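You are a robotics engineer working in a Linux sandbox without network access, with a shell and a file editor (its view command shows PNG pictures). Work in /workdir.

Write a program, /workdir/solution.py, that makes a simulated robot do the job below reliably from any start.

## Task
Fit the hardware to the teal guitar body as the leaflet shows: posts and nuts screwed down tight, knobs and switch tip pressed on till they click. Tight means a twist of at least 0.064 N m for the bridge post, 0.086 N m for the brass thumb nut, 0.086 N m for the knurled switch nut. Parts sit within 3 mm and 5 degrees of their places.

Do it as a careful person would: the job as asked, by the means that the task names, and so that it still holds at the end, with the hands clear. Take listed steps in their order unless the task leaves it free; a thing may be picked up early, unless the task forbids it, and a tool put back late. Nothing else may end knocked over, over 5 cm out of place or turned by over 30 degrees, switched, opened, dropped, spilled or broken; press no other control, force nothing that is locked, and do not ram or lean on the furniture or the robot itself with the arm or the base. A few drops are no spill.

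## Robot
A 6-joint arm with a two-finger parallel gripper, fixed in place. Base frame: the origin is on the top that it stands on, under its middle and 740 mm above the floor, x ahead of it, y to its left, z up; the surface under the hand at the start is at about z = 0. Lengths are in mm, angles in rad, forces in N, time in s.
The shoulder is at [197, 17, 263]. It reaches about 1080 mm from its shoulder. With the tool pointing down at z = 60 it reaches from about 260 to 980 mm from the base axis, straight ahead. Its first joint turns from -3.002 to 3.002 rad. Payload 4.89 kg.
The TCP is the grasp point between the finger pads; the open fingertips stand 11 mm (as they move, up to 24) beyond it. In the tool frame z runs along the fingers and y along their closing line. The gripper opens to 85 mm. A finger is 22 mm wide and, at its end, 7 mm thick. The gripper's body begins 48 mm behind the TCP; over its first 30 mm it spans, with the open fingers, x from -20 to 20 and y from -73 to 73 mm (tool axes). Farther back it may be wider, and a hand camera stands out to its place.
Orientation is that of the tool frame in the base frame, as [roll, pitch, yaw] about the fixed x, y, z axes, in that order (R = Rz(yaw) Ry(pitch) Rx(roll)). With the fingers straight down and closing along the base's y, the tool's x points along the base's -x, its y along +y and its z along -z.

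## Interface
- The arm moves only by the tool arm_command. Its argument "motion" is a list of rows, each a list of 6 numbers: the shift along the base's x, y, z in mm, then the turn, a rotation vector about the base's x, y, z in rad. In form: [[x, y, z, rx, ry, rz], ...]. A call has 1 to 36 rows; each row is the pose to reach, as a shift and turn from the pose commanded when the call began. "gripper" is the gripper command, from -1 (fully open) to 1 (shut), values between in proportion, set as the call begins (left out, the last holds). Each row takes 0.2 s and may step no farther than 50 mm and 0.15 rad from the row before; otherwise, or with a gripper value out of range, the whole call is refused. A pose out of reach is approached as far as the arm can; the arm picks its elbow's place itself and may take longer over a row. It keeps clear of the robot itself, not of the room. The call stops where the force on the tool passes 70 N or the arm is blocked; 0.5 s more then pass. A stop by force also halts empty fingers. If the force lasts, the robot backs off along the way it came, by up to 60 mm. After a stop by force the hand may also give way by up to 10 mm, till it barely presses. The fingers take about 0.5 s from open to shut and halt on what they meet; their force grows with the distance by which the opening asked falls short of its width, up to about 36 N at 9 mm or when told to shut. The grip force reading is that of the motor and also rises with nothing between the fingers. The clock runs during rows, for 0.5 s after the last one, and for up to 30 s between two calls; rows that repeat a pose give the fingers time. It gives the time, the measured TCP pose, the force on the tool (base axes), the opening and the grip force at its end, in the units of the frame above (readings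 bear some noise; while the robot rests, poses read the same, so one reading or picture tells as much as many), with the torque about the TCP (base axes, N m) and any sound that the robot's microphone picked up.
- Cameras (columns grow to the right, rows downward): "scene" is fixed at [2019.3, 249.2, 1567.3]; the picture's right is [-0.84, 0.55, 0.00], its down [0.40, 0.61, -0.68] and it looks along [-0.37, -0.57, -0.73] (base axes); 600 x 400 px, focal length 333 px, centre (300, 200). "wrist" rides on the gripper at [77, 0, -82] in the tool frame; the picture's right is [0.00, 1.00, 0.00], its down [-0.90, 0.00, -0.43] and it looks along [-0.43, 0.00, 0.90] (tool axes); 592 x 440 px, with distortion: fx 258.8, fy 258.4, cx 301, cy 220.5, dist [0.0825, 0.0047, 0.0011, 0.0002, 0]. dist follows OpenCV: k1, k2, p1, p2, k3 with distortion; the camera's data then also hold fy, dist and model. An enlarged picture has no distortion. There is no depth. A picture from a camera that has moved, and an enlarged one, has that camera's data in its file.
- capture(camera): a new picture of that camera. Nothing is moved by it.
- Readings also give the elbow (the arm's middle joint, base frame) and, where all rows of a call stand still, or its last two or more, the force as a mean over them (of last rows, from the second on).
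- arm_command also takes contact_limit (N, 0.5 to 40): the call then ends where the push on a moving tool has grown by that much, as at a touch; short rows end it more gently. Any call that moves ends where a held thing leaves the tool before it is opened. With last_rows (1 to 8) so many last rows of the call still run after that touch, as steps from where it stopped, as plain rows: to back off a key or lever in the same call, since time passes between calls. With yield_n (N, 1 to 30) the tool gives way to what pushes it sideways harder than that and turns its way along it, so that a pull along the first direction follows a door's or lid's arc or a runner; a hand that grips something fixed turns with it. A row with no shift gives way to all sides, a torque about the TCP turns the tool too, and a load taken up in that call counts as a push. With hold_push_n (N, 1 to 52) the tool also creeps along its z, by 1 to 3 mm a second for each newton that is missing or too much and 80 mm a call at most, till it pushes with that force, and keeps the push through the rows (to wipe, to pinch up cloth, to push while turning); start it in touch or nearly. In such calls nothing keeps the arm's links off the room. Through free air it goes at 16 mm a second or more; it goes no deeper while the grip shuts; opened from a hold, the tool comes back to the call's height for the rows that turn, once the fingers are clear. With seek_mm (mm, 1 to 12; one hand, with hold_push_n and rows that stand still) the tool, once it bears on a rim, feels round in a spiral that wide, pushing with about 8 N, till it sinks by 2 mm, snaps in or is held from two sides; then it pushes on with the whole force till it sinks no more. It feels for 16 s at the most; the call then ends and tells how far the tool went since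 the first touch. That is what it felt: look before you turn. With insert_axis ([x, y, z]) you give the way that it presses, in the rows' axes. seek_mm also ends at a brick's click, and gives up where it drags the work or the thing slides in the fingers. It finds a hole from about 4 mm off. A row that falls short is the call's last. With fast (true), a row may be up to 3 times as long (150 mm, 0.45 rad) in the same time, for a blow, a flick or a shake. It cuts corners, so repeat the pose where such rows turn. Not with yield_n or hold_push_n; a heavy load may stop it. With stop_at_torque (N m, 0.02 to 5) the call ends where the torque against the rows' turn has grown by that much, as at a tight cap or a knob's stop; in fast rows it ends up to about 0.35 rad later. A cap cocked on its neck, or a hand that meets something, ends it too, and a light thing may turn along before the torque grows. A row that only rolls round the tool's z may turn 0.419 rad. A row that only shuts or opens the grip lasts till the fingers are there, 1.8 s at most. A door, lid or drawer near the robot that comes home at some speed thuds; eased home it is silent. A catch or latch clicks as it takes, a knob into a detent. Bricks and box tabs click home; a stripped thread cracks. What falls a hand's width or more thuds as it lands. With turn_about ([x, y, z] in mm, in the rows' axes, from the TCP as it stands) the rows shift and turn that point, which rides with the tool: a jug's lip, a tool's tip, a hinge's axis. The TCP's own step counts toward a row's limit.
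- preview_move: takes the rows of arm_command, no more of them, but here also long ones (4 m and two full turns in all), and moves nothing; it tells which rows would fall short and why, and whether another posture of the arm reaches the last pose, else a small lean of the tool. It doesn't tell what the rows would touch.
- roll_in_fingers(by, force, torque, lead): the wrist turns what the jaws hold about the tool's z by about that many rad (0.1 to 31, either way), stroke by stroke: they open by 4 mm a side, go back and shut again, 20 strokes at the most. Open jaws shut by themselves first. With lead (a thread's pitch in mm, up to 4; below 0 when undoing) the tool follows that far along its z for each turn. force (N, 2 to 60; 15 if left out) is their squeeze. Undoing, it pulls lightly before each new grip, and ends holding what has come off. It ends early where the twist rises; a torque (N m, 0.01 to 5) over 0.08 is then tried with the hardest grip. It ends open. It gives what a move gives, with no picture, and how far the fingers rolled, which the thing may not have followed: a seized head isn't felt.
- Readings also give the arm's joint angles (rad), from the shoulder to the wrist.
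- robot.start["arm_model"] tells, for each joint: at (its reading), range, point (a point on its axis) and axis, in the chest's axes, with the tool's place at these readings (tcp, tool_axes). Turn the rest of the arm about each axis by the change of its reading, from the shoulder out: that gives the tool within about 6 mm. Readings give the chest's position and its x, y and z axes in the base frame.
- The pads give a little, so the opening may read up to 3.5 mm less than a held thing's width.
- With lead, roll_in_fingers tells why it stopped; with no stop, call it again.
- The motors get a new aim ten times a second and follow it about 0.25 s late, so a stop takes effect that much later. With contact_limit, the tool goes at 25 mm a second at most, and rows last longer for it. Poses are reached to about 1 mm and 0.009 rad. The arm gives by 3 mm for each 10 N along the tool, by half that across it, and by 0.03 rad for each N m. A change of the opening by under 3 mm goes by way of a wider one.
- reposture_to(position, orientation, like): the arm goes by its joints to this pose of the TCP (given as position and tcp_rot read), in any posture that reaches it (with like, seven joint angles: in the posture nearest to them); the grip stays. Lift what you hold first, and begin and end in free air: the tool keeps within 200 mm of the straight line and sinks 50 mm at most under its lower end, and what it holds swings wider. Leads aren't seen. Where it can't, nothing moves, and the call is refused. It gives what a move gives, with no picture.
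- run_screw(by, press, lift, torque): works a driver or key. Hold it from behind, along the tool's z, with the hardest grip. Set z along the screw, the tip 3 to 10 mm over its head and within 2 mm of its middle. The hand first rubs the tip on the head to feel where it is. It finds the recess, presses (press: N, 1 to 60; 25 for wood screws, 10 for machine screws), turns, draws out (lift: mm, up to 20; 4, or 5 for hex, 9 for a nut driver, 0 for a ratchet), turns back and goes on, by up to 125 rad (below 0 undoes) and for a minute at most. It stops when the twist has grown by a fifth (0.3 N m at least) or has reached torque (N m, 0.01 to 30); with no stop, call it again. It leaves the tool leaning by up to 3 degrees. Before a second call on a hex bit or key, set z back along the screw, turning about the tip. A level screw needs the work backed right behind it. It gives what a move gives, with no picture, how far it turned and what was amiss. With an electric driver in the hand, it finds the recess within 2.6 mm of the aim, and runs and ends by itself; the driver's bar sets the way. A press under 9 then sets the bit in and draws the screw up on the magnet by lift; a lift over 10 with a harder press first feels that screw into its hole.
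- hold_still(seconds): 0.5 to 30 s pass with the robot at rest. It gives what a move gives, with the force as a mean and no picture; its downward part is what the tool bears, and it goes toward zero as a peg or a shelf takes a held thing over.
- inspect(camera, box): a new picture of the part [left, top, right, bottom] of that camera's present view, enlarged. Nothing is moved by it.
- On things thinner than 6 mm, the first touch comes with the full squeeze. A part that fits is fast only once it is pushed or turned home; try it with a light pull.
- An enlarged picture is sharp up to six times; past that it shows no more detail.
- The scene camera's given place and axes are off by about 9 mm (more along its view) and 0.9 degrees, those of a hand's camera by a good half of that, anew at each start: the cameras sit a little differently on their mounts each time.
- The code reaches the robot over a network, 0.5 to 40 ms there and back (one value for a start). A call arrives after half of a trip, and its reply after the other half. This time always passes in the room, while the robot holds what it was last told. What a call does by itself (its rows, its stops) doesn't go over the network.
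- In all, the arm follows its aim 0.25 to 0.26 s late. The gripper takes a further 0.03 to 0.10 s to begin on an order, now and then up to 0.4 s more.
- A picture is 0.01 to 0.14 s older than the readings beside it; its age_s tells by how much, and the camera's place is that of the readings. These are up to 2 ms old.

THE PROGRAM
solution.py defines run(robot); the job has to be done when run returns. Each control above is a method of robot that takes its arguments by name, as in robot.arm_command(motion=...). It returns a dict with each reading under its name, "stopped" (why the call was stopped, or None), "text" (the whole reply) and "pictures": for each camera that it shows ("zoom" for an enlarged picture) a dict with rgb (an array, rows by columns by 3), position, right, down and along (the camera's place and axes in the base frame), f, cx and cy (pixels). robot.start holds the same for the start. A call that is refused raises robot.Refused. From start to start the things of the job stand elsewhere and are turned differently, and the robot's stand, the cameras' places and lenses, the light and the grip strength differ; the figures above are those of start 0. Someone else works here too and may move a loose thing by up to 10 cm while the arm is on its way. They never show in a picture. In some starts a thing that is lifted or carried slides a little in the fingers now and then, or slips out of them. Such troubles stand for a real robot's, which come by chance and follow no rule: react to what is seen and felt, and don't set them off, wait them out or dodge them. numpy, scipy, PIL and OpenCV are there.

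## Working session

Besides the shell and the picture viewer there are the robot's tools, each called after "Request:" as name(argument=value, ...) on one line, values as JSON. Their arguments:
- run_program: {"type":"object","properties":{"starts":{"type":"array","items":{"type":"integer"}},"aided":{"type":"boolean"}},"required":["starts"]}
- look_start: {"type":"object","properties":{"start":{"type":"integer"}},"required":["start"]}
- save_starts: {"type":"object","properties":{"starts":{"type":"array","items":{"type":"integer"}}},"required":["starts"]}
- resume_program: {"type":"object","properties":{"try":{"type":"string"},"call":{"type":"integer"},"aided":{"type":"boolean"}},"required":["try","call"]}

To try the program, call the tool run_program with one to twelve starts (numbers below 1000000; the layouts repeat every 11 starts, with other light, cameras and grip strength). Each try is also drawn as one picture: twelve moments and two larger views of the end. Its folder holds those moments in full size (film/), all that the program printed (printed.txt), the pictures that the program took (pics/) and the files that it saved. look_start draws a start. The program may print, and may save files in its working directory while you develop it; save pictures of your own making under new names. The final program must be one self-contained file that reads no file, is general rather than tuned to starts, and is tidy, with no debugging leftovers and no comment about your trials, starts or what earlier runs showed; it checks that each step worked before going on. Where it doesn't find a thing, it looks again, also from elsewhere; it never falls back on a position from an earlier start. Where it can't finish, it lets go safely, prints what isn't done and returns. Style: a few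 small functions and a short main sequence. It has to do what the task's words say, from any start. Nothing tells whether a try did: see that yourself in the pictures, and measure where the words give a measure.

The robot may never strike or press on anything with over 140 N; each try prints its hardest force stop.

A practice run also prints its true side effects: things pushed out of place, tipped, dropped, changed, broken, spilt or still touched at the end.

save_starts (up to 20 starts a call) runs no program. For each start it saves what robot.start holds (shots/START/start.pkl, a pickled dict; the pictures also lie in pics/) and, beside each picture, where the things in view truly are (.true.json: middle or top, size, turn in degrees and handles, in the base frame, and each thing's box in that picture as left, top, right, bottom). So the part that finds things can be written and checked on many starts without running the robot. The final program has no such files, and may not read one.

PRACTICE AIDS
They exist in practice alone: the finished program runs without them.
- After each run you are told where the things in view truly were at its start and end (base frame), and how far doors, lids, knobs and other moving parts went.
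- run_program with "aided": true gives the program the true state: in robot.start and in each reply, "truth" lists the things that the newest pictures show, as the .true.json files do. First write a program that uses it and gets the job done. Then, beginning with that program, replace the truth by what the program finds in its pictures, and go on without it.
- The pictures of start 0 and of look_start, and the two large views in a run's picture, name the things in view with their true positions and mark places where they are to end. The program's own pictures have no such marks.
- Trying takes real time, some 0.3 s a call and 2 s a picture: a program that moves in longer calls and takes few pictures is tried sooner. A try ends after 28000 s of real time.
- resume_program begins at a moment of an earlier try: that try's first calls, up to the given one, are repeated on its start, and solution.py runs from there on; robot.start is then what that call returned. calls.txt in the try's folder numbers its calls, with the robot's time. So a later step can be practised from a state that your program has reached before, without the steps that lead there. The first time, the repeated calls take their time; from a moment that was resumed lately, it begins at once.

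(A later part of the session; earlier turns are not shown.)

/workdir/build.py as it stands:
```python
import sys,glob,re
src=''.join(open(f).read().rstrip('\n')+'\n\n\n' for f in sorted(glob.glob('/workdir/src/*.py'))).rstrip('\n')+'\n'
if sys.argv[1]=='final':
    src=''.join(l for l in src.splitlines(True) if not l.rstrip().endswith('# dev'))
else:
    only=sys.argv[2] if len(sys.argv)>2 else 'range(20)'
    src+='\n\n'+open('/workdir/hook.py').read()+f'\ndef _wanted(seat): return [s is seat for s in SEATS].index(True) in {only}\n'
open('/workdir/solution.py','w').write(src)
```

```bash
cd /workdir && cat src/e_bench.py src/f_pick.py
```

```text
# ---------------------------------------------------------------- what lies where

# Spots about the body at which loose things are looked for.
SPOTS = [(-290, -70), (-260, 140), (380, 100), (400, -70), (-190, -20), (-160, 200), (490, 20), (-400, -40)]
# Turns and tilts of the hand from which a part that has gone astray is looked for.
SIDES = [(0, 0.2), (1.2, 0.7), (-1.2, 0.7), (0, -0.3), (0, 0.7), (1.2, -0.3), (-1.2, -0.3), (2.4, 0.7), (-2.4, 0.7)]


def headings(thing):
    """A thing turned in all ways that look different."""
    degrees = [0] if thing.aimless else np.arange(0, 360, 20) if thing.kind.round else np.arange(0, 180, 4)
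    return [thing.turned(yaw) for yaw in np.radians(degrees)]


def stances(kind, middle):
    return [lying(kind, (0, 0, 0), pitch).moved(middle) for pitch in (0, *kind.topples)]


def wobbles(thing, by):
    """A thing as it is, and turned each way so that its ends move by so many mm."""
    length, width, height = thing.kind.size
    about, angles = frame((0, 0, height / 2)), 2 * by / np.array([np.hypot(width, height), np.hypot(length, height), length])
    turns = product((0, -1, 1), (0, -1, 1), (0,) if thing.kind.round else (0, -1, 1))
    return [Thing(thing.kind, thing.pose @ about @ nudge(np.r_[0, 0, 0, angles * turn]) @ inv(about)) for turn in turns]


def trued(thing):
    """A thing without a lean too slight to be true. A round one gets its y axis level."""
    yaw, tilt, roll = Rotation.from_matrix(thing.pose[:3, :3]).as_euler("ZYX")
    if thing.kind.round:
        x, y, z = thing.pose[:3, 2]
        yaw, tilt, roll = np.arctan2(-y, -x), -np.arctan2(np.hypot(x, y), z), 0
    angles, slight = np.array([tilt, roll]), 3.3 / np.clip(thing.kind.size[:2], 22, (100, 25))
    off = wrap(angles, np.pi / 2)
    return Thing(thing.kind, frame((0, 0, 0), yaw, *(angles - off * (abs(off) < slight)))).moved(thing.middle)


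def recognise(shot, kind, middle, reach):
    """The things of a kind that may stand in their usual way within `reach` of a point."""
    for rough in search([shot], headings(lying(kind, (*middle[:2], kind.rest))), reach, 0.8 if kind.round else 1.7, 6):
        if rough.merit > 0.3 and rough.shows_in(shot):
            pose, share = fit(shot, kind.edges, rough.pose, kind.free, 2.5)
            if share > 0.6 and rough.merit + share > 1.25 and painted(shot, kind, pose) > 0.5:
                yield Thing(kind, pose, rough.merit + share)


def judge(shots, thing):
    """How well a thing's pose agrees with the pictures. Only its saddles tell the bridge's top from its underside."""
    def warm(points, least):
        return np.mean([colours(shot, thing.pose, points) @ (1, 0, -least) > 0 for shot in shots])

    share, overturned = np.mean([support(shot, outline(thing, shot), thing.pose) for shot in shots]), thing.pose[2, 2] < -0.7
    if thing.kind is BRIDGE:
        saddles, ends = (warm(list(product(xs, (-2, 0, 2), [11.5])), 1.3) for xs in (range(-28, 29, 2), (-42, -33, 33, 42)))
        share += -saddles if overturned else saddles - 2 * ends - 0.25
    miscoloured = abs(warm(thing.kind.paint, 1.75) - (thing.kind.hue != "plain")) > 0.55
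    return share - 0.1 * overturned - miscoloured


def study(shots, lead):
    """The ways in which a part may lie at a rough place, from pictures of several sides."""
    kind, step = lead.kind, 0.5 if lead.kind.round else 0.9
    for stance in stances(kind, lead.middle):
        guesses = headings(stance) if kind.round else [stance.turned(heading_of(lead.pose))]
        rough = search(shots, guesses, 10, step, rise=10)[0]
        for by in (6, 4, 2.5, 1.2):
            rough = search(shots, wobbles(rough, by), by + 1, step, rise=2 * step * np.ceil(by / 2 / step))[0]
        thing = trued(Thing(kind, fit_views([(shot, outline(rough, shot)) for shot in shots], rough.pose, range(6), 1.0, 5.0)[0]))
        yield Thing(kind, thing.pose, rough.merit + judge(shots, thing))


class Bench:
    """The body, what is fitted to it, and the loose things as they were last seen."""

    def __init__(self, arm, body, kinds):
        self.arm, self.body = arm, body
        self.loose = Counter(kinds + [POST_HOLDER, SWITCH_HOLDER])
        self.things, self.tried, self.grips, self.astray = [], [], [], {}
        self.fitted, self.marks = list(PEGS), np.vstack(list(MARKS.values()))      # in the body's frame

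    def fixtures(self):
        return [Thing(BODY, self.body)] + [Thing(thing.kind, self.body @ thing.pose) for thing in self.fitted]

    def all(self, kind):
        return [thing for thing in self.things if thing.kind is kind]

    def tries(self, thing):
        """How often a thing was found where it lies now."""
        return sum(kind is thing.kind and norm(middle - thing.middle) < 6 for kind, middle in self.tried)

    def floor(self, thing):
        """The height of the body's top or of the table, whichever is under a thing."""
        return 0 if Thing(BODY, self.body).beside([thing.middle])[0] else TOP

    def has_place(self, thing):
        """Whether a thing can stand there beside those already known: on its holder, or else free on the table."""
        under = [other for other in self.things + [Thing(BODY, self.body)] if thing.overlaps(other)]
        return (len(self.all(thing.kind)) < self.loose[thing.kind] and under == self.all(HOLDER_OF.get(thing.kind))
                and self.tries(thing) < 5)

    def survey(self):
        """Look round the body till all loose things are well seen."""
        seen, self.things = [], []
        self.arm.grip(85)
        for spot in SPOTS:
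            wanted = [kind for kind, count in self.loose.items() if sum(thing.merit > 1.5 for thing in self.all(kind)) < count]
            point = carry(self.body, (*spot, 10))
            shot = self.arm.look(point, 330, 390) if wanted else None
            if shot:
                seen += [thing for kind in wanted for thing in recognise(shot, kind, point, 220)]
                self.things = []
                for thing in sorted(seen, key=lambda thing: (thing.kind in HOLDER_OF, -thing.merit)):
                    if self.has_place(thing):
                        self.things.append(thing)
        print('survey',[(t.kind.name,t.pose[:3,3].round(1).tolist(),round(t.merit,2)) for t in self.things])  # dev
        print('  missing',[k.name for k,c in self.loose.items() if len(self.all(k))<c])  # dev

    def has_room(self, thing, seat):
        """Whether a part can lie there: on its seat, or else outside of everything known."""
        if norm(carry(inv(self.body), thing.middle)[:2] - seat.at) < 8:
            return thing.bottom > seat.home - 4
        outside = all(other.gaps([thing.middle + (0, 0, 2)])[0] for other in self.fixtures()[1:] + self.things)
        return outside and thing.bottom > max(self.floor(thing) - 14, -4)

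    def views(self, point):
        """Pictures of a point from up to four sides, without the body's rim and the known loose things."""
        self.arm.grip(85)
        shots = list(islice(filter(None, (self.arm.look(point, 300, 300, [turn], [tilt]) for turn, tilt in SIDES)), 4))
        for shot in shots:
            shot.strike(carry(self.body, trace(OUTLINE, TOP)[:, :3]), 12)
            for thing in self.things + [self.arm.leaflet]:
                if thing.kind not in HOLDER_OF.values():
                    shot.hide(carry(thing.pose, thing.kind.hull))
        return shots

    def hunt(self, seat, point):
        """The part for a seat, if it lies near a point in whatever way, or None."""
        kind, shots, rough, leads, found = seat.kind, self.views(np.r_[point[:2], 20]), [], [], []
        for x, y, z in product((-64, 0, 64), (-64, 0, 64), (14, 54)) if len(shots) > 1 else ():
            guesses = [guess for stance in stances(kind, np.r_[point[:2] + (x, y), z]) for guess in headings(stance)]
            rough += search(shots, guesses, 33, 1.0 if kind.round else 1.6, 4, rise=20)
        for lead in sorted(rough, key=merit, reverse=True):
            if self.has_room(lead, seat) and all(norm(lead.middle - other.middle) > 9 + kind.size[0] / 6 for other in leads):
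                leads.append(lead)
        for lead in leads[:5]:
            if all(thing.merit < kind.sure + 0.4 for thing in found):
                found += [thing for thing in study(shots, lead) if self.has_room(thing, seat) and self.tries(thing) < 5]
        for t in sorted(found,key=merit)[::-1][:3]: print('  hunt',[s.idx for s in shots],t.middle,'body',carry(inv(self.body),t.middle)[:2].round(),'lean',round(np.degrees(np.arccos(np.clip(t.pose[2,2],-1,1)))),'bottom',round(t.bottom,1),round(t.merit,2))  # dev
        return max((thing for thing in found if thing.merit > kind.sure), key=merit, default=None)

    def find(self, seat, lost=None):
        """Take a loose part for a seat off the list: the one that was lost, if it is still near, else any.
        Returns None where there is none to be found."""
        kind, thing = seat.kind, lost and self.hunt(seat, lost.middle)
        if lost:
            self.astray[kind] = lost.middle + [(0, 0, 0), *circle(140, 0)[::50, :3]]
        if not thing and (lost or not self.all(kind)):
            self.survey()
        thing = thing or max(self.all(kind), key=merit, default=None)
        usual = [holder.middle for holder in self.all(HOLDER_OF.get(kind))] + [carry(self.body, (*spot, 0)) for spot in SPOTS]
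        for point in self.astray.get(kind, usual):
            thing = thing or self.hunt(seat, point)
        self.things = [other for other in self.things if other is not thing]
        self.tried += [(kind, thing.middle)] if thing else []
        return thing

    def crowding(self, points):
        """A cost for how near the points come to other things; high where they touch one."""
        points = points + (0, 0, 1)
        gaps = [other.gaps(points).min() for other in self.things + self.fixtures() + [self.arm.leaflet]] + [points[:, 2].min()]
        return sum(2 * max(0, 5 - gap) + 30 * (gap < 0.3) for gap in gaps)

    def lowered(self, way, hull):
        """A way at the least heights at which a hull, in the hand's frame, passes over everything."""
        steps, fixtures, needs = [self.arm.aim] + self.arm.path(way[1:], 22), self.fixtures(), []
        for pose in steps:
            points = carry(pose, hull)
            floor = np.max([np.where(thing.beside(points) < 12, max(thing.top, 30), 30) for thing in fixtures], axis=0)
            needs.append(pose[2, 3] + (floor + 8 - points[:, 2]).max())
        heights = [*maximum_filter1d(needs, 3), needs[-1]]
        return [raised(pose, height - pose[2, 3]) for pose, height in zip(steps + steps[-1:], heights)]

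    def sight(self, shot):
        """Note the body's pose as it shows in a close picture. Returns whether it showed."""
        body, share = best(fit(shot, self.marks, self.body, FLAT, window) for window in (1.5, 5))
        rim = OUTLINE @ np.eye(2, 3)
        seen = share > (0.3 if abs(carry(body, rim) - carry(self.body, rim)).max() < 3 else 0.45)
        d=inv(self.body)@body; print('  body',shot.idx,d[:2,3],round(np.degrees(yaw_of(d)),2),round(share,2),body[:2,3],round(np.degrees(yaw_of(body)),2))  # dev
        if seen:
            self.body = body
        return seen

    def relocate(self):
        """Find the body anew."""
        rough = find_body(self.arm)
        shot = self.arm.look(carry(rough, (30, -25, TOP)), 230, 300, tilts=(0.4, 0.2, 0.6))
        pose, share = fit(shot, self.marks, raised(rough, self.body[2, 3]), FLAT, 5.0, 10.0) if shot else (rough, 0)
        print('  relocate',pose[:3,3],np.degrees(yaw_of(pose)),share)  # dev
        if share < 0.45:
            raise Trouble("the body's marks were not seen")
        self.body = pose

    def mount(self, thing):
        """Note a part, in the body's frame, as fitted: its edges replace the marks that it hides."""
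        edges, turn = thing.kind.edges[thing.kind.edges[:, 6] == RIM], thing.pose[:3, :3]
        edges = np.c_[carry(thing.pose, edges[:, :3]), edges[:, 3:6] @ turn.T, edges[:, 6]]
        self.marks = np.vstack([self.marks[thing.gaps(self.marks[:, :3]) > 2], edges])
        self.fitted.append(thing)
        self.tried = []
        self.loose[thing.kind] -= 1
# ---------------------------------------------------------------- picking up

SLACK = 7.0     # how much wider than a part the fingers open
HOVER = 60.0    # distance from which a part is measured
STOOP = -0.37   # the tilt of the hand at which it takes a toppled part
# Tilts of the hand, and how far from the pads' lowest end it holds a part at each.
CORNER = {0: 11, 0.2: 5, 0.4: 3.2, 0.6: 2.2, 0.75: 0, 0.95: -2}
OFFSETS = (0, -10, 10, -20, 20)     # where along a long part it may be held
CLEARING = (160, -80, TOP)          # a free place on the body, on which toppled parts are stood up


def spanned(kind):
    """Whether the fingers open wide enough to take a part by its ends."""
    return kind.size[0] + SLACK < 85


def breadth(kind, hold):
    return kind.size[np.argmax(abs(hold[:3, 1]))]


def upright_grips(thing, tilts):
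    """Poses of the hand in the frame of a part at which it can be fitted, each with a cost."""
    kind = thing.kind
    heights = {kind.grip, max(kind.grip, -0.4), kind.grip + (0 if thing.level else 2.5)}
    for turn, tilt, offset, height in product(kind.turns, tilts, (0,) if kind.round else OFFSETS, heights):
        corner = frame(yaw=turn) @ frame((offset + CORNER[tilt], 0, height), 0, tilt)
        yield abs(offset) / 8 + 3 * (height - kind.grip), corner @ frame((-11, 0, finger_reach(kind.size[1])))


def toppled_grips(thing):
    """Poses of the hand at which it can tilt a toppled part upright. It leans toward the part's top, and holds it
    as far from the pads' lowest corner as the floor allows."""
    kind, (x, y, z) = thing.kind, thing.pose[:3, 2]
    _, bottom, top = kind.drums[0]
    spot, depth = carry(thing.pose, (0, 0, bottom + 1.5 if z < -0.2 else top - 1.5)), 1.3 + kind.size[1] / 10
    across = min(17, (spot[2] - thing.bottom - 0.6 - depth * np.cos(STOOP)) / np.sin(-STOOP))
    for yaw in heading_of(thing.pose) + np.pi / 2 + kind.turns if z < -0.95 else [np.arctan2(-y, -x)]:
        yield 0, inv(thing.pose) @ frame(spot, yaw, STOOP) @ frame((11 - across, 0, finger_reach(kind.size[0]) - depth))


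def rolled_grips(thing):
    """Poses of the hand at which it can roll a long part over: just under what is now its top."""
    kind, quarters = thing.kind, round(np.arctan2(*thing.pose[2, 1:3]) / (np.pi / 2))
    height, width = kind.size[1:] if quarters % 2 else kind.size[:0:-1]
    for turn, offset in product(kind.turns, OFFSETS):
        middle = frame((offset, 0, kind.size[2] / 2), roll=-quarters * np.pi / 2)
        yield abs(offset) / 8, middle @ frame((0, 0, height / 2 - 4.5 + finger_reach(width)), turn)


def plain_grips(thing):
    """Poses of the hand at which it can lift a toppled part as it lies, by its sides or by its ends."""
    kind, stands = thing.kind, [(0, 4), (0, 18), *islice(CORNER.items(), 4)]
    for axis in np.flatnonzero(abs(thing.pose[2, :3]) < 0.3):
        x, y, z = thing.middle if axis == 2 else carry(thing.pose, (0, 0, np.mean(kind.drums[0][1:])))
        across = np.arctan2(*thing.pose[1::-1, axis]) + np.pi / 2
        for turn, (tilt, inset), height in product((0, np.pi), stands, (thing.bottom + 0.7, z - 2.5)):
            corner = inv(thing.pose) @ frame((x, y, height), across + turn) @ frame((inset, 0, 0), 0, tilt)
            yield (height - thing.bottom + abs(inset - CORNER[tilt])) / 4, corner @ frame((-11, 0, finger_reach(kind.size[axis])))


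def grips(thing):
    if thing.pose[2, 2] > 0.55:
        yield from upright_grips(thing, CORNER)
    if not thing.upright and thing.kind is not DISC:
        yield from toppled_grips(thing) if spanned(thing.kind) else rolled_grips(thing)


def awkwardness(arm, bench, pose):
    """Low where the hand is upright and the camera, or the wrist of a tilted hand, is on the knobs' side of
    the body, away from the leaflet. Infinite where the arm has no room, or the wrist is too near or too far."""
    if not 215 < norm(carry(pose, (0, 0, 242))[:2] - arm.axis) < 920 or min(arm.clearances(pose)) < 0:
        return np.inf
    tilt = tilt_of(pose)
    away = yaw_of(bench.body) + (np.pi / 2 if tilt < 0.15 else -np.pi / 2)
    return 12 * abs(tilt) + 20 * abs(pose[2, 1]) + abs(wrap(yaw_of(pose) - away))


def approach(arm, bench, thing, holds):
    """Bring the open hand near a thing, for the easiest of the grips that has room and was not tried before.
    Returns the hand's pose in the thing's frame at that grip."""
    options = []
    for cost, hold in holds:
        goal = thing.pose @ hold
        cost += awkwardness(arm, bench, goal)
        if np.isfinite(cost):
            tried = sum(norm(change_of(inv(old) @ goal) / (8, 8, 8, 0.4, 0.4, 0.4)) < 1 for old in bench.grips)
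            options.append((cost + 4 * tried + bench.crowding(carry(goal, hand_hull(breadth(thing.kind, hold) + SLACK))), hold))
    for cost, hold in sorted(options, key=lambda option: option[0]):
        goal, opening = thing.pose @ hold, breadth(thing.kind, hold) + SLACK
        if arm.opening != opening:
            arm.grip(opening)
        if arm.travel(goal @ frame((0, 0, HOVER)), goal):
            print('  grip',round(cost,1),'of',round(min(o[0] for o in options),1),'yaw',round(np.degrees(yaw_of(goal))),'tilt',round(tilt_of(goal),2),hold[:3,3],'clear',round(min(arm.clearances(goal))))  # dev
            bench.grips.append(goal)
            return hold
    raise Trouble("there is no way to grip it")


def measure(arm, guess, reach, least=0.95):
    """The pose of a part that lies near the guess, from a close picture."""
    shot = arm.shoot(guess.middle, 1.35 * max(guess.kind.size) + 2.5 * reach + 5)
    thing = locate(shot, guess, reach)
    print('  measure',shot.idx,thing.middle-guess.middle,round(np.degrees(wrap(yaw_of(thing.pose)-yaw_of(guess.pose))),2),round(thing.merit,2))  # dev
    if thing.merit < least * (1 if guess.level else 0.58):
        raise Trouble("it is not where it was expected")
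    return thing.pose


def take(arm, bench, thing, holds):
    """Close the fingers on a thing with one of the grips. Returns its pose in the hand."""
    kind, hold = thing.kind, approach(arm, bench, thing, holds)
    thing.pose = measure(arm, thing, 12)
    goal = thing.pose @ hold
    arm.settle(goal @ frame((0, 0, 20)), 2)
    if all(arm.sink(goal, 8, step) > 2 for step in (4, 1)):
        raise Trouble("the fingers met something on their way down")
    arm.creep(goal, 0.9)
    measure(arm, thing, 2)
    arm.grip(0)
    print('  width',arm.width,arm.push,arm.pose[:3,3]-goal[:3,3])  # dev
    if not -4 < arm.width - breadth(kind, hold) < 1.5:
        raise Trouble("the fingers did not close on it")
    arm.load, arm.clicked = breadth(kind, hold), False
    if hold[2, 2] < 0.25 or arm.load != kind.size[1]:
        return inv(hold)
    squared = thing.pose @ frame(yaw=yaw_of(inv(thing.pose) @ arm.pose))
    return inv(arm.pose) @ measure(arm, Thing(kind, squared), 3, 0.6)


def withdraw(arm, by=36):
    """Go back along the fingers. What they hold is first raised off its peg or out of its hole."""
    if arm.pose[2, 3] < CRUISE:
        rise = 14 if arm.load else 0
        arm.move(raised(arm.aim, rise), raised(arm.aim, rise) @ frame((0, 0, by - rise)), step=10)


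def let_go(arm, by=36):
    arm.grip(arm.opening)
    withdraw(arm, by)


def bring(arm, bench, kind, held, places, aside=0.0):
    """Carry a held part, low over everything, to above the easiest of the places, or so far beside that, away from
    the camera. Returns that place."""
    open_hand = hand_hull(arm.opening)
    hull = np.vstack([open_hand, carry(held, kind.hull), carry(held, kind.paint)])
    hands = [place @ inv(held) for place in places]
    for hand in sorted(hands, key=lambda hand: awkwardness(arm, bench, hand) + bench.crowding(carry(hand, open_hand))):
        if arm.travel(shifted(hand, (aside, 0, 40, 0, 0, 0)), hand, lambda way: bench.lowered(way, hull)):
            return hand @ held
    raise Trouble("its place is out of reach")


def righted(kind, held):
    """The pose of a held part that is as nearly upright as the hand can lean."""
    x, y, z = held[:3, 2]
    return (frame(tilt=min(np.arctan2(-x, z), 1.2)) if spanned(kind) or z > 0.5 else frame(roll=np.sign(y or 1) * 0.95)) @ held


def set_down(arm, bench, thing, held, lean):
    """Put a held part down with the lean of a pose: where it stood, or on the clearing if it had fallen over."""
    kind, part = thing.kind, Thing(thing.kind, lean)
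    spot = frame((*thing.middle[:2], thing.bottom), heading_of(thing.pose)) if thing.level else bench.body @ frame(CLEARING)
    part = part.moved(carry(spot, (0, 0, part.middle[2] - part.bottom)))
    places = [part.turned(heading_of(spot) - heading_of(part.pose) + turn).pose for turn in kind.turns]
    hand = bring(arm, bench, kind, held, places) @ inv(held)
    arm.settle(raised(hand, 14), 2)
    arm.sink(raised(hand, -1.5), 6, 1.2)
    print('  set down',arm.pose[:3,3]-hand[:3,3],arm.push,'hand',Rotation.from_matrix(hand[:3,:3]).as_euler('ZYX'))  # dev


def carry_clear(arm, bench, thing):
    """Carry a toppled part that is hemmed in to the clearing, as it lies."""
    held = take(arm, bench, thing, plain_grips(thing))
    try:
        withdraw(arm)
        set_down(arm, bench, thing, held, thing.pose)
    finally:
        thing.pose = arm.pose @ held


def push_clear(arm, bench, thing):
    """Push a part that is hemmed in along the freest lane, with shut fingers."""
    points, hand, options = carry(thing.pose, thing.kind.hull), hand_hull(0), []
    for turn, across, tilt, z in product(np.arange(12) * np.pi / 6, np.arange(4) * np.pi / 2, (0, 0.4), (0.2, 0.6)):
        yaw = heading_of(thing.pose) + turn
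        way = frame(yaw=yaw)[:3, 0]
        x, y, _ = thing.middle - way * (max((thing.middle - points) @ way) + 14)
        start = frame((x, y, thing.bottom + z * (thing.top - thing.bottom)), yaw + across, tilt) @ frame((0, 0, finger_reach(0)))
        end = thing.moved(thing.middle + 50 * way)
        swept = [points + by * way + (0, 0, 2) for by in (25, 50)] + [carry(start, hand) + by * way for by in (0, 25, 50)]
        cost = norm(end.middle - bench.body[:3, 3]) / 20 + abs(bench.floor(end) - bench.floor(thing))
        cost += awkwardness(arm, bench, start) + bench.crowding(swept[2]) + bench.crowding(np.vstack(swept))
        options.append((cost, start, way))
    arm.grip(0)
    for cost, start, way in sorted(options, key=lambda option: option[0]):
        if np.isfinite(cost) and arm.travel(raised(start, 40), start):
            print('  push',round(cost,1),start[:3,3],way)  # dev
            if arm.sink(start, 8, 1.5) < 3:
                arm.sink(frame(55 * way) @ start, 12, 2)
                thing.pose = frame(way * max((arm.pose - start)[:3, 3] @ way - 5, 0)) @ thing.pose
            print('  pushed',(arm.pose-start)[:3,3],arm.stopped)  # dev
            return arm.lift(40)
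```

```bash
cd /workdir && python build.py final && cmp solution.py sol_031.py; cat src/a_shapes.py
```

```text
"""Fit the hardware to the teal guitar body, in the order of the leaflet.

Every thing is known by its edges. The hand camera is calibrated on the body, the loose parts are
looked for around it, and each part is measured before it is gripped, in the fingers and on its seat.
Lengths are in mm, angles in rad, poses are 4 x 4 matrices. The hand's frame has its origin at the TCP,
z up along the fingers, y along their closing line and the camera on its -x side.
"""
from collections import Counter
from contextlib import suppress
from dataclasses import dataclass
from itertools import islice, product
from operator import attrgetter

import cv2
import numpy as np
from numpy.linalg import inv, norm
from scipy.ndimage import maximum_filter1d
from scipy.optimize import least_squares
from scipy.spatial.transform import Rotation

X, Y, Z, ROLL, PITCH, YAW = range(6)
FLAT = (X, Y, YAW)


class Trouble(Exception):
    """A step did not work."""


# ---------------------------------------------------------------- geometry

def frame(at=(0, 0, 0), yaw=0.0, tilt=0.0, roll=0.0):
    pose = np.eye(4)
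    pose[:3, :3] = Rotation.from_euler("ZYX", [yaw, tilt, roll]).as_matrix()
    pose[:3, 3] = at
    return pose


def nudge(change):
    """The pose of a shift and a rotation vector."""
    pose = frame(change[:3])
    pose[:3, :3] = Rotation.from_rotvec(change[3:]).as_matrix()
    return pose


def change_of(pose):
    return np.r_[pose[:3, 3], Rotation.from_matrix(pose[:3, :3]).as_rotvec()]


def carry(pose, points):
    return np.asarray(points) @ pose[:3, :3].T + pose[:3, 3]


def raised(pose, by):
    return frame((0, 0, by)) @ pose


def shifted(pose, change):
    """A pose after a shift and turn along level axes that have its place and heading."""
    level = frame(pose[:3, 3], yaw_of(pose))
    return level @ nudge(change) @ inv(level) @ pose


def yaw_of(pose):
    return np.arctan2(-pose[0, 1], pose[1, 1])


def heading_of(pose):
    return np.arctan2(pose[1, 0], pose[0, 0])


def tilt_of(pose):
    return np.arctan2(-pose[2, 0], pose[2, 2])


def wrap(angle, period=2 * np.pi):
    return (angle + period / 2) % period - period / 2


# ---------------------------------------------------------------- the things

# An edge point is a row: place, outward normal, and when it shows. A RIM always shows, a FOOT
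# where its wall faces the camera, and SKIN where the line of sight grazes it.
RIM, FOOT, SKIN = range(3)


def trace(corners, z, shows=RIM):
    """Edge points spread evenly along a closed level polygon that runs anticlockwise."""
    corners = np.vstack([corners, corners[:1]])
    run = np.r_[0, np.cumsum(norm(np.diff(corners, axis=0), axis=1))]
    count = int(np.clip(run[-1], 24, 300))
    steps = (np.arange(count) + 0.5) * run[-1] / count
    xy = np.c_[np.interp(steps, run, corners[:, 0]), np.interp(steps, run, corners[:, 1])]
    ahead = np.roll(xy, -1, axis=0) - np.roll(xy, 1, axis=0)
    normal = ahead[:, ::-1] * (1, -1) / norm(ahead, axis=1, keepdims=True)
    return np.c_[xy, np.full(count, z), normal, np.zeros(count), np.full(count, shows)]


def slab(half_x, half_y, corner, z, at=(0, 0), shows=RIM):
    turn = (np.arange(96) + 0.5) * np.pi / 48
    way = np.c_[np.cos(turn), np.sin(turn)]
    return trace(way * corner + np.sign(way) * (half_x - corner, half_y - corner) + at, z, shows)


def circle(radius, z, at=(0, 0), shows=RIM):
    return slab(radius, radius, radius, z, at, shows)


def wall(radius, bottom, top, stretch=(0, 0)):
    """The skin of an upright cylinder whose quarters stand so far from the middle."""
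    turn, z = (a.ravel() for a in np.meshgrid(np.radians(np.arange(1, 360, 4)), np.arange(bottom + 0.5, top)))
    way = np.c_[np.cos(turn), np.sin(turn)]
    return np.c_[radius * way + np.sign(way) * stretch, z, way, np.zeros(len(z)), np.full(len(z), SKIN)]


def dome(radius, z):
    """The skin of a half ball that stands at height z."""
    rise, turn = (np.arange(800) + 0.5) / 800, np.arange(800) * np.pi * (3 - np.sqrt(5))
    ball = np.c_[np.sqrt(1 - rise ** 2)[:, None] * np.c_[np.cos(turn), np.sin(turn)], rise]
    return np.c_[ball * radius + (0, 0, z), ball, np.full(800, SKIN)]


def poles(rows):
    return [circle(2.35, 22, (x, y)) for x in range(-25, 26, 10) for y in rows]


@dataclass(eq=False)
class Kind:
    """A kind of thing. Its frame stands in the middle of its underside, x along its length."""
    name: str
    size: tuple             # length, width, height
    face: float             # height of the face by which it is recognised
    edges: np.ndarray
    paint: np.ndarray       # points that have its hue
    hue: str = "plain"
    grip: float = 0.0       # height of the fingertips when they hold it
    rest: float = 0.0       # height at which it waits on its holder
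    drums: tuple = ()       # the cylinders that it is made of, the widest first: radius, bottom, top
    stretch: tuple = (0, 0)     # how far their quarters stand from its middle
    topples: tuple = ()     # the angles from upright at which it can come to lie
    sure: float = 0.95      # the merit at which it is taken as found after a fall

    def __post_init__(self):
        length, width, height = self.size
        self.round = length == width
        self.free = (X, Y) if self.round else FLAT
        self.turns = np.radians(np.arange(0, 360, 15 if self.round else 180))     # some that leave it the same
        bold = np.vstack([loop for loop in self.edges if self.round or len(loop) > 24])
        bold = bold[(bold[:, 6] == RIM) & (abs(bold[:, 2] - self.face) < 2.5)]
        self.sketch = bold if len(bold) else circle(self.size[0] / 2, self.face)
        self.edges, self.paint = np.vstack(self.edges), self.paint[:, :3]
        domed = not len(bold)
        ends = [slab(*np.add(self.stretch, radius), radius, z) for radius, *ends in self.drums for z in ends[:2 - domed]]
        walls = [wall(*drum, self.stretch) for drum in self.drums]
        self.outline = np.vstack([self.edges[self.edges[:, 6] != FOOT], *ends, *walls])
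        rim = slab(length / 2, width / 2, width / 2 if self.round else 1, 0)[::2, :3]
        self.hull = np.vstack([rim, rim + (0, 0, height)])


FACES = (-1.57, 1.57, 3.14)     # a long part can come to lie on either side or on its top
POST = Kind("bridge post", (18, 18, 30), 18, [circle(8.4, 18), circle(1.1, 30), circle(8.9, 12.3, shows=FOOT)],
            circle(5.5, 18), grip=12.9, rest=4, drums=((9, 12, 18), (4, 0, 12), (2, 18, 30)),
            topples=(0.6, 1.14, 1.57, 2.1), sure=0.72)
THUMB_NUT = Kind("brass thumb nut", (16, 16, 10), 10, [circle(7.3, 10), circle(3.75, 10), circle(7.9, 0.5, shows=FOOT)],
                 circle(5.5, 10), "brass", grip=4, rest=16, drums=((8, 0, 10),), topples=(1.57,))
TAILPIECE = Kind("tailpiece", (101, 19, 12), 11.5,
                 [slab(49.8, 8.8, 8.8, 11.2), circle(3.43, 12, (-41, 0)), circle(3.43, 12, (41, 0))],
                 slab(30, 4, 1, 12), grip=2.5, drums=((8.8, 0.8, 11.2),), stretch=(41, 0), topples=(1.57,))
BRIDGE = Kind("saddle bridge", (88, 13, 12.5), 9.3,
              [slab(43.5, 6.42, 6.42, 9.2), circle(2.42, 9.4, (-37, 0)), circle(2.42, 9.4, (37, 0))],
              slab(41, 5, 5, 9.3), grip=2, drums=((6.3, 0.7, 9.2),), stretch=(37.1, 0), topples=FACES)
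JACK_CUP = Kind("jack cup", (29, 29, 25.4), 25, [circle(3.25, 24.2), circle(9, 24.2), circle(9.95, 25.4),
                                                 circle(13.45, 25.4), circle(14.4, 24.4, shows=FOOT)],
                circle(6, 24), grip=15.5, drums=((14.5, 20, 25.4), (10.7, 0, 20)), topples=(1.38, 3.14), sure=0.75)
DISC = Kind("switch disc", (33, 33, 2), 2, [circle(16.4, 2), circle(6.45, 2)], circle(11, 2), grip=-6, rest=20)
SWITCH_NUT = Kind("switch nut", (20, 20, 8), 8, [circle(9.3, 8), circle(6.75, 8), circle(9.9, 0.4, shows=FOOT)],
                  circle(8, 8), grip=2.6, rest=12, drums=((10, 0, 8),), topples=(1.57,))
TIP = Kind("switch tip", (9, 9, 17), 12.5, [dome(4.5, 12.5), wall(4.5, 0, 12.5), circle(4.3, 0.3, shows=FOOT)],
           circle(2, 14), "orange", grip=4, rest=12, drums=((4.5, 0, 12.5),), topples=(1.57,))
KNOB = Kind("control knob", (24, 24, 16), 16, [circle(7.85, 16.1), circle(11.75, 0.4, shows=FOOT)],
            circle(9.3, 14), grip=4, drums=((12, 0, 16),), topples=(1.57, 3.14))
SILVER_PICKUP = Kind("silver pickup", (70, 38, 22), 21.5, [slab(34.4, 18.4, 2.5, 21)] + poles((-9.4, 9.4)),
                     slab(30, 14.5, 1, 21.5), grip=11.5, drums=((2.5, 0.5, 21),), stretch=(31.9, 15.9), topples=FACES, sure=0.85)
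BLACK_PICKUP = Kind("black pickup", (70, 38, 22), 21.5, [slab(34.7, 18.8, 2.9, 20.1)] + poles((-9.4, 9.4)),
                    slab(30, 14.5, 1, 21.5), grip=11.5, drums=((2.9, 0.3, 20.1),), stretch=(31.8, 15.9), topples=FACES, sure=0.85)
SLIM_PICKUP = Kind("slim white pickup", (70, 18, 22), 21.5, [slab(34.65, 8.7, 7.9, 21.5)] + poles((0,)),
                   slab(28, 5, 1, 21.5), grip=11.5, drums=((8.8, 0.3, 21.5),), stretch=(25.9, 0), topples=FACES, sure=0.85)
WIDE_RING = Kind("wide pickup ring", (88, 46, 7), 7, [slab(43.6, 22.9, 2.9, 7), slab(35.6, 19.6, 3.1, 7)]
                 + [circle(1.3, 7, at) for at in product((-40, 40), (-17, 17))], slab(38, 21.2, 1, 7), grip=1.5,
                 topples=(-0.5, 0.5))
SLIM_RING = Kind("slim pickup ring", (88, 26, 7), 7, [slab(43.6, 12.95, 2.9, 7), slab(35.6, 9.65, 6.1, 7)]
                 + [circle(1.3, 7, (x, 0)) for x in (-40, 40)], slab(38, 11.2, 1, 7), grip=1.5, topples=(-0.7, 0.7))
POST_HOLDER = Kind("post holder", (176, 48, 16), 16, [slab(87.5, 23.5, 4, 15.7)], slab(80, 18, 2, 16), "wood")
SWITCH_HOLDER = Kind("switch parts holder", (140, 48, 12), 12, [slab(69.5, 23.5, 4, 11.7)], slab(64, 20, 2, 12), "wood")
HOLDER_OF = {POST: POST_HOLDER, THUMB_NUT: POST_HOLDER, DISC: SWITCH_HOLDER, SWITCH_NUT: SWITCH_HOLDER, TIP: SWITCH_HOLDER}

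# The body's frame stands on the table under the middle of the two bushings, x toward the neck.
TOP = 42.0
BUSHINGS = [(0, 37), (0, -37)]
STUDS = [(-46, 41), (-46, -41)]
POTS = [(-86, -104), (-34, -118), (18, -106), (65, -82)]
JACK, SWITCH = (-114, -52), (186, 80)
CAVITIES = [(50, 0), (105, 0), (160, 0)]
OUTLINE = np.array([
    (-130, -118), (-114, -134), (-104, -140), (-82, -151), (-57, -156), (-22, -156), (2, -152), (32, -140),
    (80, -113), (106, -104), (120, -104), (136, -106), (186, -124), (199, -125), (212, -122), (224, -113),
    (230, -101), (231, -93), (225, -62), (228, -52), (231, -46), (241, -36), (254, -29), (254, 35), (253, 54),
    (248, 74), (243, 87), (234, 100), (218, 113), (197, 120), (176, 120), (124, 105), (102, 104), (80, 109),
    (16, 140), (-24, 151), (-55, 151), (-74, 148), (-94, 140), (-109, 130), (-116, 124), (-126, 110), (-130, 98),
    (-132, 78), (-126, 46), (-124, 23), (-132, 2), (-151, -35), (-154, -47), (-154, -73), (-144, -99)], np.float32)
MARKS = {
    **{at: np.vstack([circle(6.4, 44, at), circle(4.26, 44, at)]) for at in BUSHINGS},
    **{at: np.vstack([circle(6.38, 45.9, at), circle(2, 64, at)]) for at in STUDS},
    **{at: np.vstack([circle(7.3, 42.55, at), circle(2, 56.2, at)]) for at in POTS},
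    JACK: circle(11.2, TOP, JACK),
    SWITCH: np.vstack([circle(5, 52, SWITCH), circle(1.1, 68.7, SWITCH), circle(6, 51, SWITCH, FOOT)]),
    CAVITIES[0]: slab(19.55, 35.55, 3.2, TOP, CAVITIES[0]),
    CAVITIES[1]: slab(9.55, 35.55, 6.2, TOP, CAVITIES[1]),
    CAVITIES[2]: slab(19.55, 35.55, 3.2, TOP, CAVITIES[2]),
}
BODY = Kind("guitar body", (410, 309, TOP), TOP, [trace(OUTLINE, TOP)] + [MARKS[at][::2] for at in CAVITIES + [JACK]],
            trace(0.85 * OUTLINE, TOP), "teal")
LEAFLET = Kind("leaflet", (420, 297, 2), 0, [slab(210, 148.5, 1, 0)], slab(205, 143.5, 1, 0))
LEAN = nudge(np.array([0, 0, 0, 1.1, 0, 0])) @ frame((0, 148.5, 0))    # the leaflet, from the middle of its lower edge


@dataclass(eq=False)
class Thing:
    kind: Kind
    pose: np.ndarray
    merit: float = 0.0

    @property
    def middle(self):
        return carry(self.pose, (0, 0, self.kind.size[2] / 2))

    @property
    def top(self):
        return carry(self.pose, self.kind.hull)[:, 2].max()

    @property
    def bottom(self):
        kind = self.kind
        return carry(self.pose, kind.outline[:, :3] if kind.round and kind.drums else kind.hull)[:, 2].min()

    @property
    def upright(self):
        return self.pose[2, 2] > (0.8 if self.kind.round else 0.7)

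    @property
    def level(self):
        return self.pose[2, 2] > 0.996

    @property
    def aimless(self):
        return self.kind.round and abs(self.pose[2, 2]) > 0.97

    def moved(self, middle):
        return Thing(self.kind, frame(middle - self.middle) @ self.pose)

    def turned(self, yaw):
        about = frame(self.middle)
        return Thing(self.kind, about @ frame(yaw=yaw) @ inv(about) @ self.pose)

    def beside(self, points):
        """How far each of the points is from its sides."""
        local, (length, width, _) = carry(inv(self.pose), points)[:, :2], self.kind.size
        if self.kind is BODY:
            return np.array([max(-cv2.pointPolygonTest(OUTLINE, tuple(point), True), 0) for point in local])
        if self.kind.round:
            return np.maximum(norm(local, axis=1) - width / 2, 0)
        return norm(np.maximum(abs(local) - (length / 2, width / 2), 0), axis=1)

    def gaps(self, points):
        """How far each of the points is from it."""
        return np.hypot(self.beside(points), np.maximum(carry(inv(self.pose), points)[:, 2] - self.kind.size[2], 0))

    def overlaps(self, other):
        return any(a.beside(carry(b.pose, b.kind.paint)).min() == 0 for a, b in ((self, other), (other, self)))

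    def shows_in(self, shot):
        return shot.covers(shot.pixels(carry(self.pose, self.kind.paint))).all()


merit = attrgetter("merit")


def lying(kind, point, pitch=0.0):
    """A thing that lies on a point of a level floor, toppled by the pitch."""
    fall = frame(point, tilt=-pitch) if kind.round else frame(point, roll=pitch)
    thing = Thing(kind, fall @ frame((0, 0, -kind.size[2] / 2)))
    return Thing(kind, raised(thing.pose, point[2] - thing.bottom))


def peg(at, width, top):
    return Thing(Kind("peg", (width, width, top), top, [circle(width / 2, top)], circle(width / 2, top)), frame((*at, 0)))


PEGS = [*(peg(at, 13, 44) for at in BUSHINGS), *(peg(at, 5, 64) for at in STUDS), *(peg(at, 5, 56.2) for at in POTS),
        peg(SWITCH, 12, 52), peg(SWITCH, 3, 68.7)]
```

```bash
cd /workdir && cat src/b_vision.py; cat hook.py build.py vp.py
```

```text
# ---------------------------------------------------------------- seeing

def camera_of(picture):
    pose = frame(picture["position"])
    pose[:3, :3] = Rotation.from_matrix(np.c_[picture["right"], picture["down"], picture["along"]]).as_matrix()
    return pose


class Shot:
    """A picture without distortion, and the pose of the camera that took it."""

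    def __init__(self, picture, pose):
        self.rgb = cv2.GaussianBlur(picture["rgb"].astype(np.float32), (0, 0), 0.7)
        self.f, self.centre = picture["f"], np.array([picture["cx"], picture["cy"]])
        self.pose = pose
        self.clear = np.pad(np.ones(np.array(self.rgb.shape[:2]) - 8, np.uint8), 4)
        some = self.rgb[::4, ::4].reshape(-1, 3)
        pale = some[(np.ptp(some, axis=1) < 0.25 * some.max(axis=1)) & (some.max(axis=1) > 40)]
        self.grey = np.median(pale, axis=0) if len(pale) > 100 else np.full(3, 128.0)

    def pixels(self, points):
        seen = (points - self.pose[:3, 3]) @ self.pose[:3, :3]
        return seen[..., :2] / np.maximum(seen[..., 2:], 1.0) * self.f + self.centre

    def behind(self, points, z):
        """The points at a height that the camera sees in line with the given ones."""
        rays = points - self.pose[:3, 3]
        return points + rays * (z - points[..., 2:]) / rays[..., 2:]

    def hide(self, points):
        """Leave out what lies behind a convex thing."""
        cv2.fillConvexPoly(self.clear, cv2.convexHull(self.pixels(points).clip(-9999, 9999).astype(np.int32)), 0)

    def strike(self, points, width):
        """Leave out a closed line, so many pixels wide."""
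        cv2.polylines(self.clear, [self.pixels(points).clip(-9999, 9999).astype(np.int32)], True, 0, width)

    def covers(self, pixels):
        column, row = np.moveaxis(np.clip(pixels, 0, np.array(self.clear.shape[::-1]) - 1).astype(int), -1, 0)
        return self.clear[row, column] > 0

    def sample(self, pixels):
        return cv2.remap(self.rgb, pixels.astype(np.float32), None, cv2.INTER_CUBIC, borderMode=cv2.BORDER_REPLICATE)


def outline(thing, shot):
    """All the edges of a thing that it does not hide itself."""
    kind = thing.kind
    sight = carry(inv(thing.pose), shot.pose[:3, 3]) - (0, 0, kind.size[2] / 2)
    sight /= norm(sight)
    edges = kind.outline[(kind.outline[:, 6] != SKIN) | (abs(kind.outline[:, 3:6] @ sight) < 0.2)]
    probes = edges[:, :3] + np.outer((0.7, 1.5, 3, 6, 12), sight)[:, None]
    out, z = norm(np.maximum(abs(probes[..., :2]) - kind.stretch, 0), axis=2), probes[..., 2]
    hidden = np.zeros(len(edges), bool)
    for radius, bottom, top in kind.drums:
        hidden |= ((out < radius - 0.5) & (z > bottom) & (z < top - 0.2)).any(axis=0)
    return edges[~hidden]


def known_edges(thing, shot):
    return thing.kind.edges if thing.upright else outline(thing, shot)


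def showing(edges, pose, shot):
    """The edge points that the camera can see, and the direction of the edge at each."""
    sight = carry(inv(pose), shot.pose[:3, 3]) - edges[:, :3]
    sight /= norm(sight, axis=1, keepdims=True)
    facing, shows = (sight * edges[:, 3:6]).sum(axis=1), edges[:, 6]
    along = np.cross(edges[:, 3:6], np.where(shows[:, None] == SKIN, sight, (0, 0, 1)))
    grazed = abs(facing) < np.where(edges[:, 5] == 0, np.radians(2) * norm(sight[:, :2], axis=1), 0.03)
    keep = (shows == RIM) | (shows == FOOT) & (facing > 0.05) | (shows == SKIN) & grazed
    return edges[keep, :3], along[keep]


def edge_gaps(shot, points, along, window):
    """For each point: its normal in the picture, and how far along it, in pixels, the nearest strong edge
    lies (NaN for none). Also the pixels to a mm."""
    at = shot.pixels(points)
    normal = (shot.pixels(points + 0.01 * along) - at)[:, ::-1] * (1, -1)
    normal /= norm(normal, axis=1, keepdims=True) + 1e-12
    scale = shot.f / np.median((points - shot.pose[:3, 3]) @ shot.pose[:3, 2])
    reach = max(window * scale, 1.5)
    steps = np.arange(-np.ceil(reach) - 1, np.ceil(reach) + 1.1, 0.5)
    sideways = normal[:, None, ::-1] * (1, -1)
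    line = at[:, None] + steps[:, None] * normal[:, None]
    profile = sum(shot.sample(line + k * sideways) for k in (-1, 0, 1)) / 3
    slope, steps = norm(profile[:, 2:] - profile[:, :-2], axis=2), steps[1:-1]
    before, peak, after = slope[:, :-2], slope[:, 1:-1], slope[:, 2:]
    weight = peak * (peak >= before) * (peak > after) * np.exp(-0.5 * (steps[1:-1] / reach) ** 2)
    top = np.arange(len(at)), weight.argmax(axis=1)
    bend = np.minimum(before[top] - 2 * peak[top] + after[top], -1e-6)
    gap = steps[1:-1][top[1]] + 0.25 * (before[top] - after[top]) / bend
    return normal, np.where((weight[top] > 2.5) & shot.covers(at), gap, np.nan), scale


def misfit(shot, edges, pose, axes, reach):
    """How far the edges of the picture lie from those of the pose, in pixels, how that changes along each
    of the level axes, and what gap is too large to trust."""
    points, along = showing(edges, pose, shot)
    normal, gap, scale = edge_gaps(shot, carry(pose, points), along @ pose[:3, :3].T, reach)
    good = np.isfinite(gap)
    here, *there = (shot.pixels(carry(shifted(pose, 0.01 * axis), points[good])) for axis in (np.zeros(6), *axes))
    slopes = ((there - here) * normal[good]).sum(axis=2).T / 0.01
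    return gap[good], slopes, np.full(good.sum(), max(0.3 * reach * scale, 0.5))


def fit_views(views, pose, free, window, trust):
    """Move the pose along its free axes till, in each view (a picture and the edges to expect in it), the edges
    lie on those of the picture, which may be up to `window` mm off. Where the pictures leave it open, the pose
    stays within about `trust` mm of the guess. Returns the pose and the share of the edges that is borne out."""
    axes, moved = np.diag([1, 1, 1, 0.03, 0.03, 0.03])[list(free)], np.zeros(len(free))
    for reach in [*np.geomspace(window, 0.3, 6), 0.3, 0.3]:
        gap, slopes, doubt = map(np.concatenate, zip(*(misfit(*view, pose, axes, reach) for view in views)))
        if len(gap) < 8:
            return pose, 0.0
        step, hold = np.zeros(len(free)), (2 / trust) ** 2
        for _ in range(6):
            weight = 1 / (1 + ((gap - slopes @ step) / doubt) ** 2)
            step = np.linalg.solve(slopes.T * weight @ slopes + hold * np.eye(len(free)),
                                   slopes.T @ (weight * gap) - hold * moved)
        pose, moved = shifted(pose, step @ axes), moved + step
    return pose, min(support(*view, pose) for view in views)


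def fit(shot, edges, pose, free=FLAT, window=1.5, trust=3.0):
    return fit_views([(shot, edges)], pose, free, window, trust)


def best(fits):
    return max(fits, key=lambda found: found[1])


def support(shot, edges, pose):
    """The share of the edges in view that the picture bears out. Ends count as much as sides."""
    points, along = showing(edges, pose, shot)
    points, is_end = carry(pose, points), abs(along[:, 1]) > abs(along[:, 0])
    _, gap, scale = edge_gaps(shot, points, along @ pose[:3, :3].T, 0.8)
    inside, met = shot.covers(shot.pixels(points)), abs(gap) < max(0.25 * scale, 0.8)
    return np.mean([met[group].sum() / max(inside[group].sum(), min(0.4 * group.sum(), 50), 1) for group in (is_end, ~is_end)])


def grain(image):
    """The direction of the edges in an image, with the angle doubled and the strength capped."""
    across, down = cv2.Sobel(image, -1, 1, 0, scale=1 / 8), cv2.Sobel(image, -1, 0, 1, scale=1 / 8)
    xx, yy, xy = ((a * b).sum(axis=2) for a, b in ((across, across), (down, down), (across, down)))
    return cv2.GaussianBlur(np.dstack([xx - yy, 2 * xy]) / (xx + yy + 30)[..., None], (0, 0), 0.8)


def shadow(edges, pose, shot, middle):
    """Edges as the camera sees them on the level of a point: their places from that point, and their grain."""
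    points, along = showing(edges, pose, shot)
    here, ahead = shot.behind(carry(pose, np.array([points, points + 0.1 * along])), middle[2])[..., :2]
    angles = 2 * np.arctan2(*(ahead - here).T[::-1])
    return here - middle[:2], -np.c_[np.cos(angles), np.sin(angles)]


def likeness(shot, shadows, middle, shifts, step):
    """How well each of the shadows matches the picture after each of the shifts."""
    cells = np.round((shot.behind(middle + shifts, middle[2]) - middle)[:, :2] / step).astype(int)
    half, radius = abs(cells).max(), int(max(abs(places).max() for places, _ in shadows) / step) + 2
    line = np.arange(-half - radius, half + radius + 1) * step
    pixels = shot.pixels(middle + np.dstack([*np.meshgrid(line, line), np.zeros((len(line), len(line)))]))
    picture, scores = grain(shot.sample(pixels)) * shot.covers(pixels)[..., None].astype(np.float32), []
    for places, grains in shadows:
        stencil = np.zeros((2 * radius + 1, 2 * radius + 1, 2), np.float32)
        stencil[tuple(np.round(places / step).astype(int).T[::-1] + radius)] = grains
        match = cv2.matchTemplate(picture, stencil / np.sum(stencil ** 2), cv2.TM_CCORR)
        scores.append(match[cells[:, 1] + half, cells[:, 0] + half])
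    return np.array(scores)


def search(shots, guesses, reach, step, count=1, rise=0):
    """The best rough places of a thing that lies like one of the guesses, but up to `reach` mm aside and
    `rise` mm higher or lower. One that stands at a known height is matched by its sketch alone."""
    kind, plain = guesses[0].kind, guesses[0].upright and not rise
    middle = carry(guesses[0].pose, (0, 0, kind.face)) if plain else guesses[0].middle
    line, score = np.arange(-int(reach / step), int(reach / step) + 1) * step, 0
    shifts = np.stack(np.meshgrid(line, line, np.arange(-rise, rise + 0.1, 2 * step)), axis=-1).reshape(-1, 3)
    for shot in shots:
        shadows = [shadow(kind.sketch if plain else outline(guess, shot), guess.pose, shot, middle) for guess in guesses]
        score = score + likeness(shot, shadows, middle, shifts, step) / len(shots)
    score, which, found = score.max(axis=0), score.argmax(axis=0), []
    for _ in range(count):
        top = score.argmax()
        found.append(Thing(kind, frame(shifts[top]) @ guesses[which[top]].pose, float(score[top])))
        score[norm(shifts - shifts[top], axis=1) < 0.6 * kind.size[1]] = -1
    return found


def locate(shot, guess, reach, turn=10):
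    """A thing as it shows in a close picture, up to `reach` mm and `turn` degrees from the guess.
    Its merit is over 1 where it is truly there."""
    kind, free = guess.kind, (X, Y) if guess.aimless else FLAT
    yaws = [0] if guess.aimless else np.radians(np.arange(-turn, turn + 1, 5 if kind.round else 2))
    rough = search([shot], [guess.turned(yaw) for yaw in yaws], reach, 0.3 if kind.round else 0.7)[0]
    pose, share = best(fit(shot, known_edges(rough, shot), rough.pose, free, window) for window in (0.7, 1.5))
    return Thing(kind, pose, rough.merit + share)


def colours(shot, pose, points):
    """The colours at points of a thing, as shares of the picture's grey."""
    return shot.sample(shot.pixels(carry(pose, points))[None])[0].clip(1) / shot.grey


def hues(rgb):
    red, green, blue = rgb.T
    return np.select([red < 0.75 * green, red > 1.7 * green, green > 1.75 * blue, red > 1.5 * blue],
                     ["teal", "orange", "brass", "wood"], "plain")


def painted(shot, kind, pose):
    """The share of a thing at this pose that has the kind's hue. A black pickup's poles outshine its face."""
    paint = colours(shot, pose, kind.paint)
    if kind in (SILVER_PICKUP, BLACK_PICKUP):
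        shine = colours(shot, pose, [pole[:, :3].mean(axis=0) for pole in poles((-9.4, 9.4))])
        if (np.median(shine) > 1.15 * np.median(paint)) != (kind is BLACK_PICKUP):
            return 0.0
    return np.mean(hues(paint) == kind.hue)




# ======== development hooks
import pickle as _pk, time as _tm
np.set_printoptions(precision=2,suppress=True,linewidth=200)
_LOG=[]; _CAP=3600
_shoot=Arm.shoot
def _shoot2(self,point,span):
    rob=self.robot
    class W:
        def inspect(s,**k):
            s.r=rob.inspect(**k); return s.r
    self.robot=w=W()
    try: shot=_shoot(self,point,span)
    finally: self.robot=rob
    p=dict(w.r['pictures']['zoom']); p['rgb']=cv2.imencode('.png',p['rgb'])[1]
    import sys
    f=sys._getframe(1); tag=f.f_code.co_name+'<'+f.f_back.f_code.co_name
    _LOG.append(dict(pic=p,hand=self.pose.copy(),mount=self.mount.copy(),point=np.array(point),span=span,truth=w.r.get('truth'),tag=tag,clock=self.reply['clock'],width=self.width))
    shot.idx=len(_LOG)-1
    return shot
Arm.shoot=_shoot2
_run=run
def run(robot):
    try: _run(robot)
    finally:
        _pk.dump(_LOG,open('log.pkl','wb')); print('\n'*1+'.'*3000)
_STD={'clock','position','tcp_rot','ft_force','mean force','wrist_torque','grip_width','grip_force','joint angles','elbow','chest position','chest axes',"joints allow a turn about the tool's z of",'fingers rolled','strokes','stopped','stops so far','hardest press of base, trunk or arm so far'}
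_note=Arm.note
def _note2(self,reply):
    _note(self,reply)
    if reply.get('clock',0)>0:
        for l in reply['text'].splitlines():
            if l.split(':')[0] not in _STD and 'force on the tool changed' not in l: print('   >>',reply['clock'],l[:150])
Arm.note=_note2
_CMD=[]
_command=Arm.command
def _command2(self,poses,**o):
    aim=self.aim.copy()
    try: _command(self,poses,**o)
    finally: _CMD.append(dict(aim=aim,goal=poses[-1].copy(),pose=self.pose.copy(),stopped=self.stopped,opt=o,clock=self.reply['clock'],width=self.width,force=np.array(self.reply['ft_force']),joints=self.reply['joint angles'],elbow=self.reply['elbow']))
Arm.command=_command2
_run2=run
def run(robot):
    try: _run2(robot)
    finally: _pk.dump(_CMD,open('cmd.pkl','wb'))
def _last_look(arm,bench):
    arm.look(carry(bench.body,(40,-20,TOP)),330,420,(1.5,0))
_install=install
def install(arm,bench,seat):
    if not _wanted(seat) or arm.reply['clock']>_CAP: return
    print('=====',seat.kind.name,seat.at,arm.reply['clock'])
    try: return _install(arm,bench,seat)
    except Trouble as t: print('FAILED',t)
    except Exception:
        import traceback; print('FAILED',traceback.format_exc()); let_go(arm,HOVER)
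_hunt=Bench.hunt
def _hunt2(self,*a):
    return _hunt(self,*a) if self.arm.reply['clock']<_CAP else None
Bench.hunt=_hunt2
import sys,glob,re
src=''.join(open(f).read().rstrip('\n')+'\n\n\n' for f in sorted(glob.glob('/workdir/src/*.py'))).rstrip('\n')+'\n'
if sys.argv[1]=='final':
    src=''.join(l for l in src.splitlines(True) if not l.rstrip().endswith('# dev'))
else:
    only=sys.argv[2] if len(sys.argv)>2 else 'range(20)'
    src+='\n\n'+open('/workdir/hook.py').read()+f'\ndef _wanted(seat): return [s is seat for s in SEATS].index(True) in {only}\n'
open('/workdir/solution.py','w').write(src)
# vp.py cols scale run t0 t1 [step] : the program's own pictures between two times
from lg import *
import os,sys
run=sys.argv[3]; t0,t1=float(sys.argv[4]),float(sys.argv[5]); step=int(sys.argv[6]) if len(sys.argv)>6 else 1
T={int(l.split()[0]):float(l.split()[1]) for l in open(f'runs/{run}/calls.txt') if l[0].isdigit()}
ims=[]
for f in sorted(glob.glob(f'runs/{run}/pics/*_zoom.png'),key=lambda f:int(os.path.basename(f).split('_')[0])):
    n=int(os.path.basename(f).split('_')[0]); t=T.get(n,-1)
    if t0<=t<=t1:
        im=cv2.imread(f)[...,::-1].copy(); cv2.putText(im,f"{run[-3:]} #{n} {t:.0f}s",(5,30),0,1.0,(255,255,0),2); ims.append(im)
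print(len(ims)); grid(ims[::step][:30],int(sys.argv[1]),scale=float(sys.argv[2]))
```

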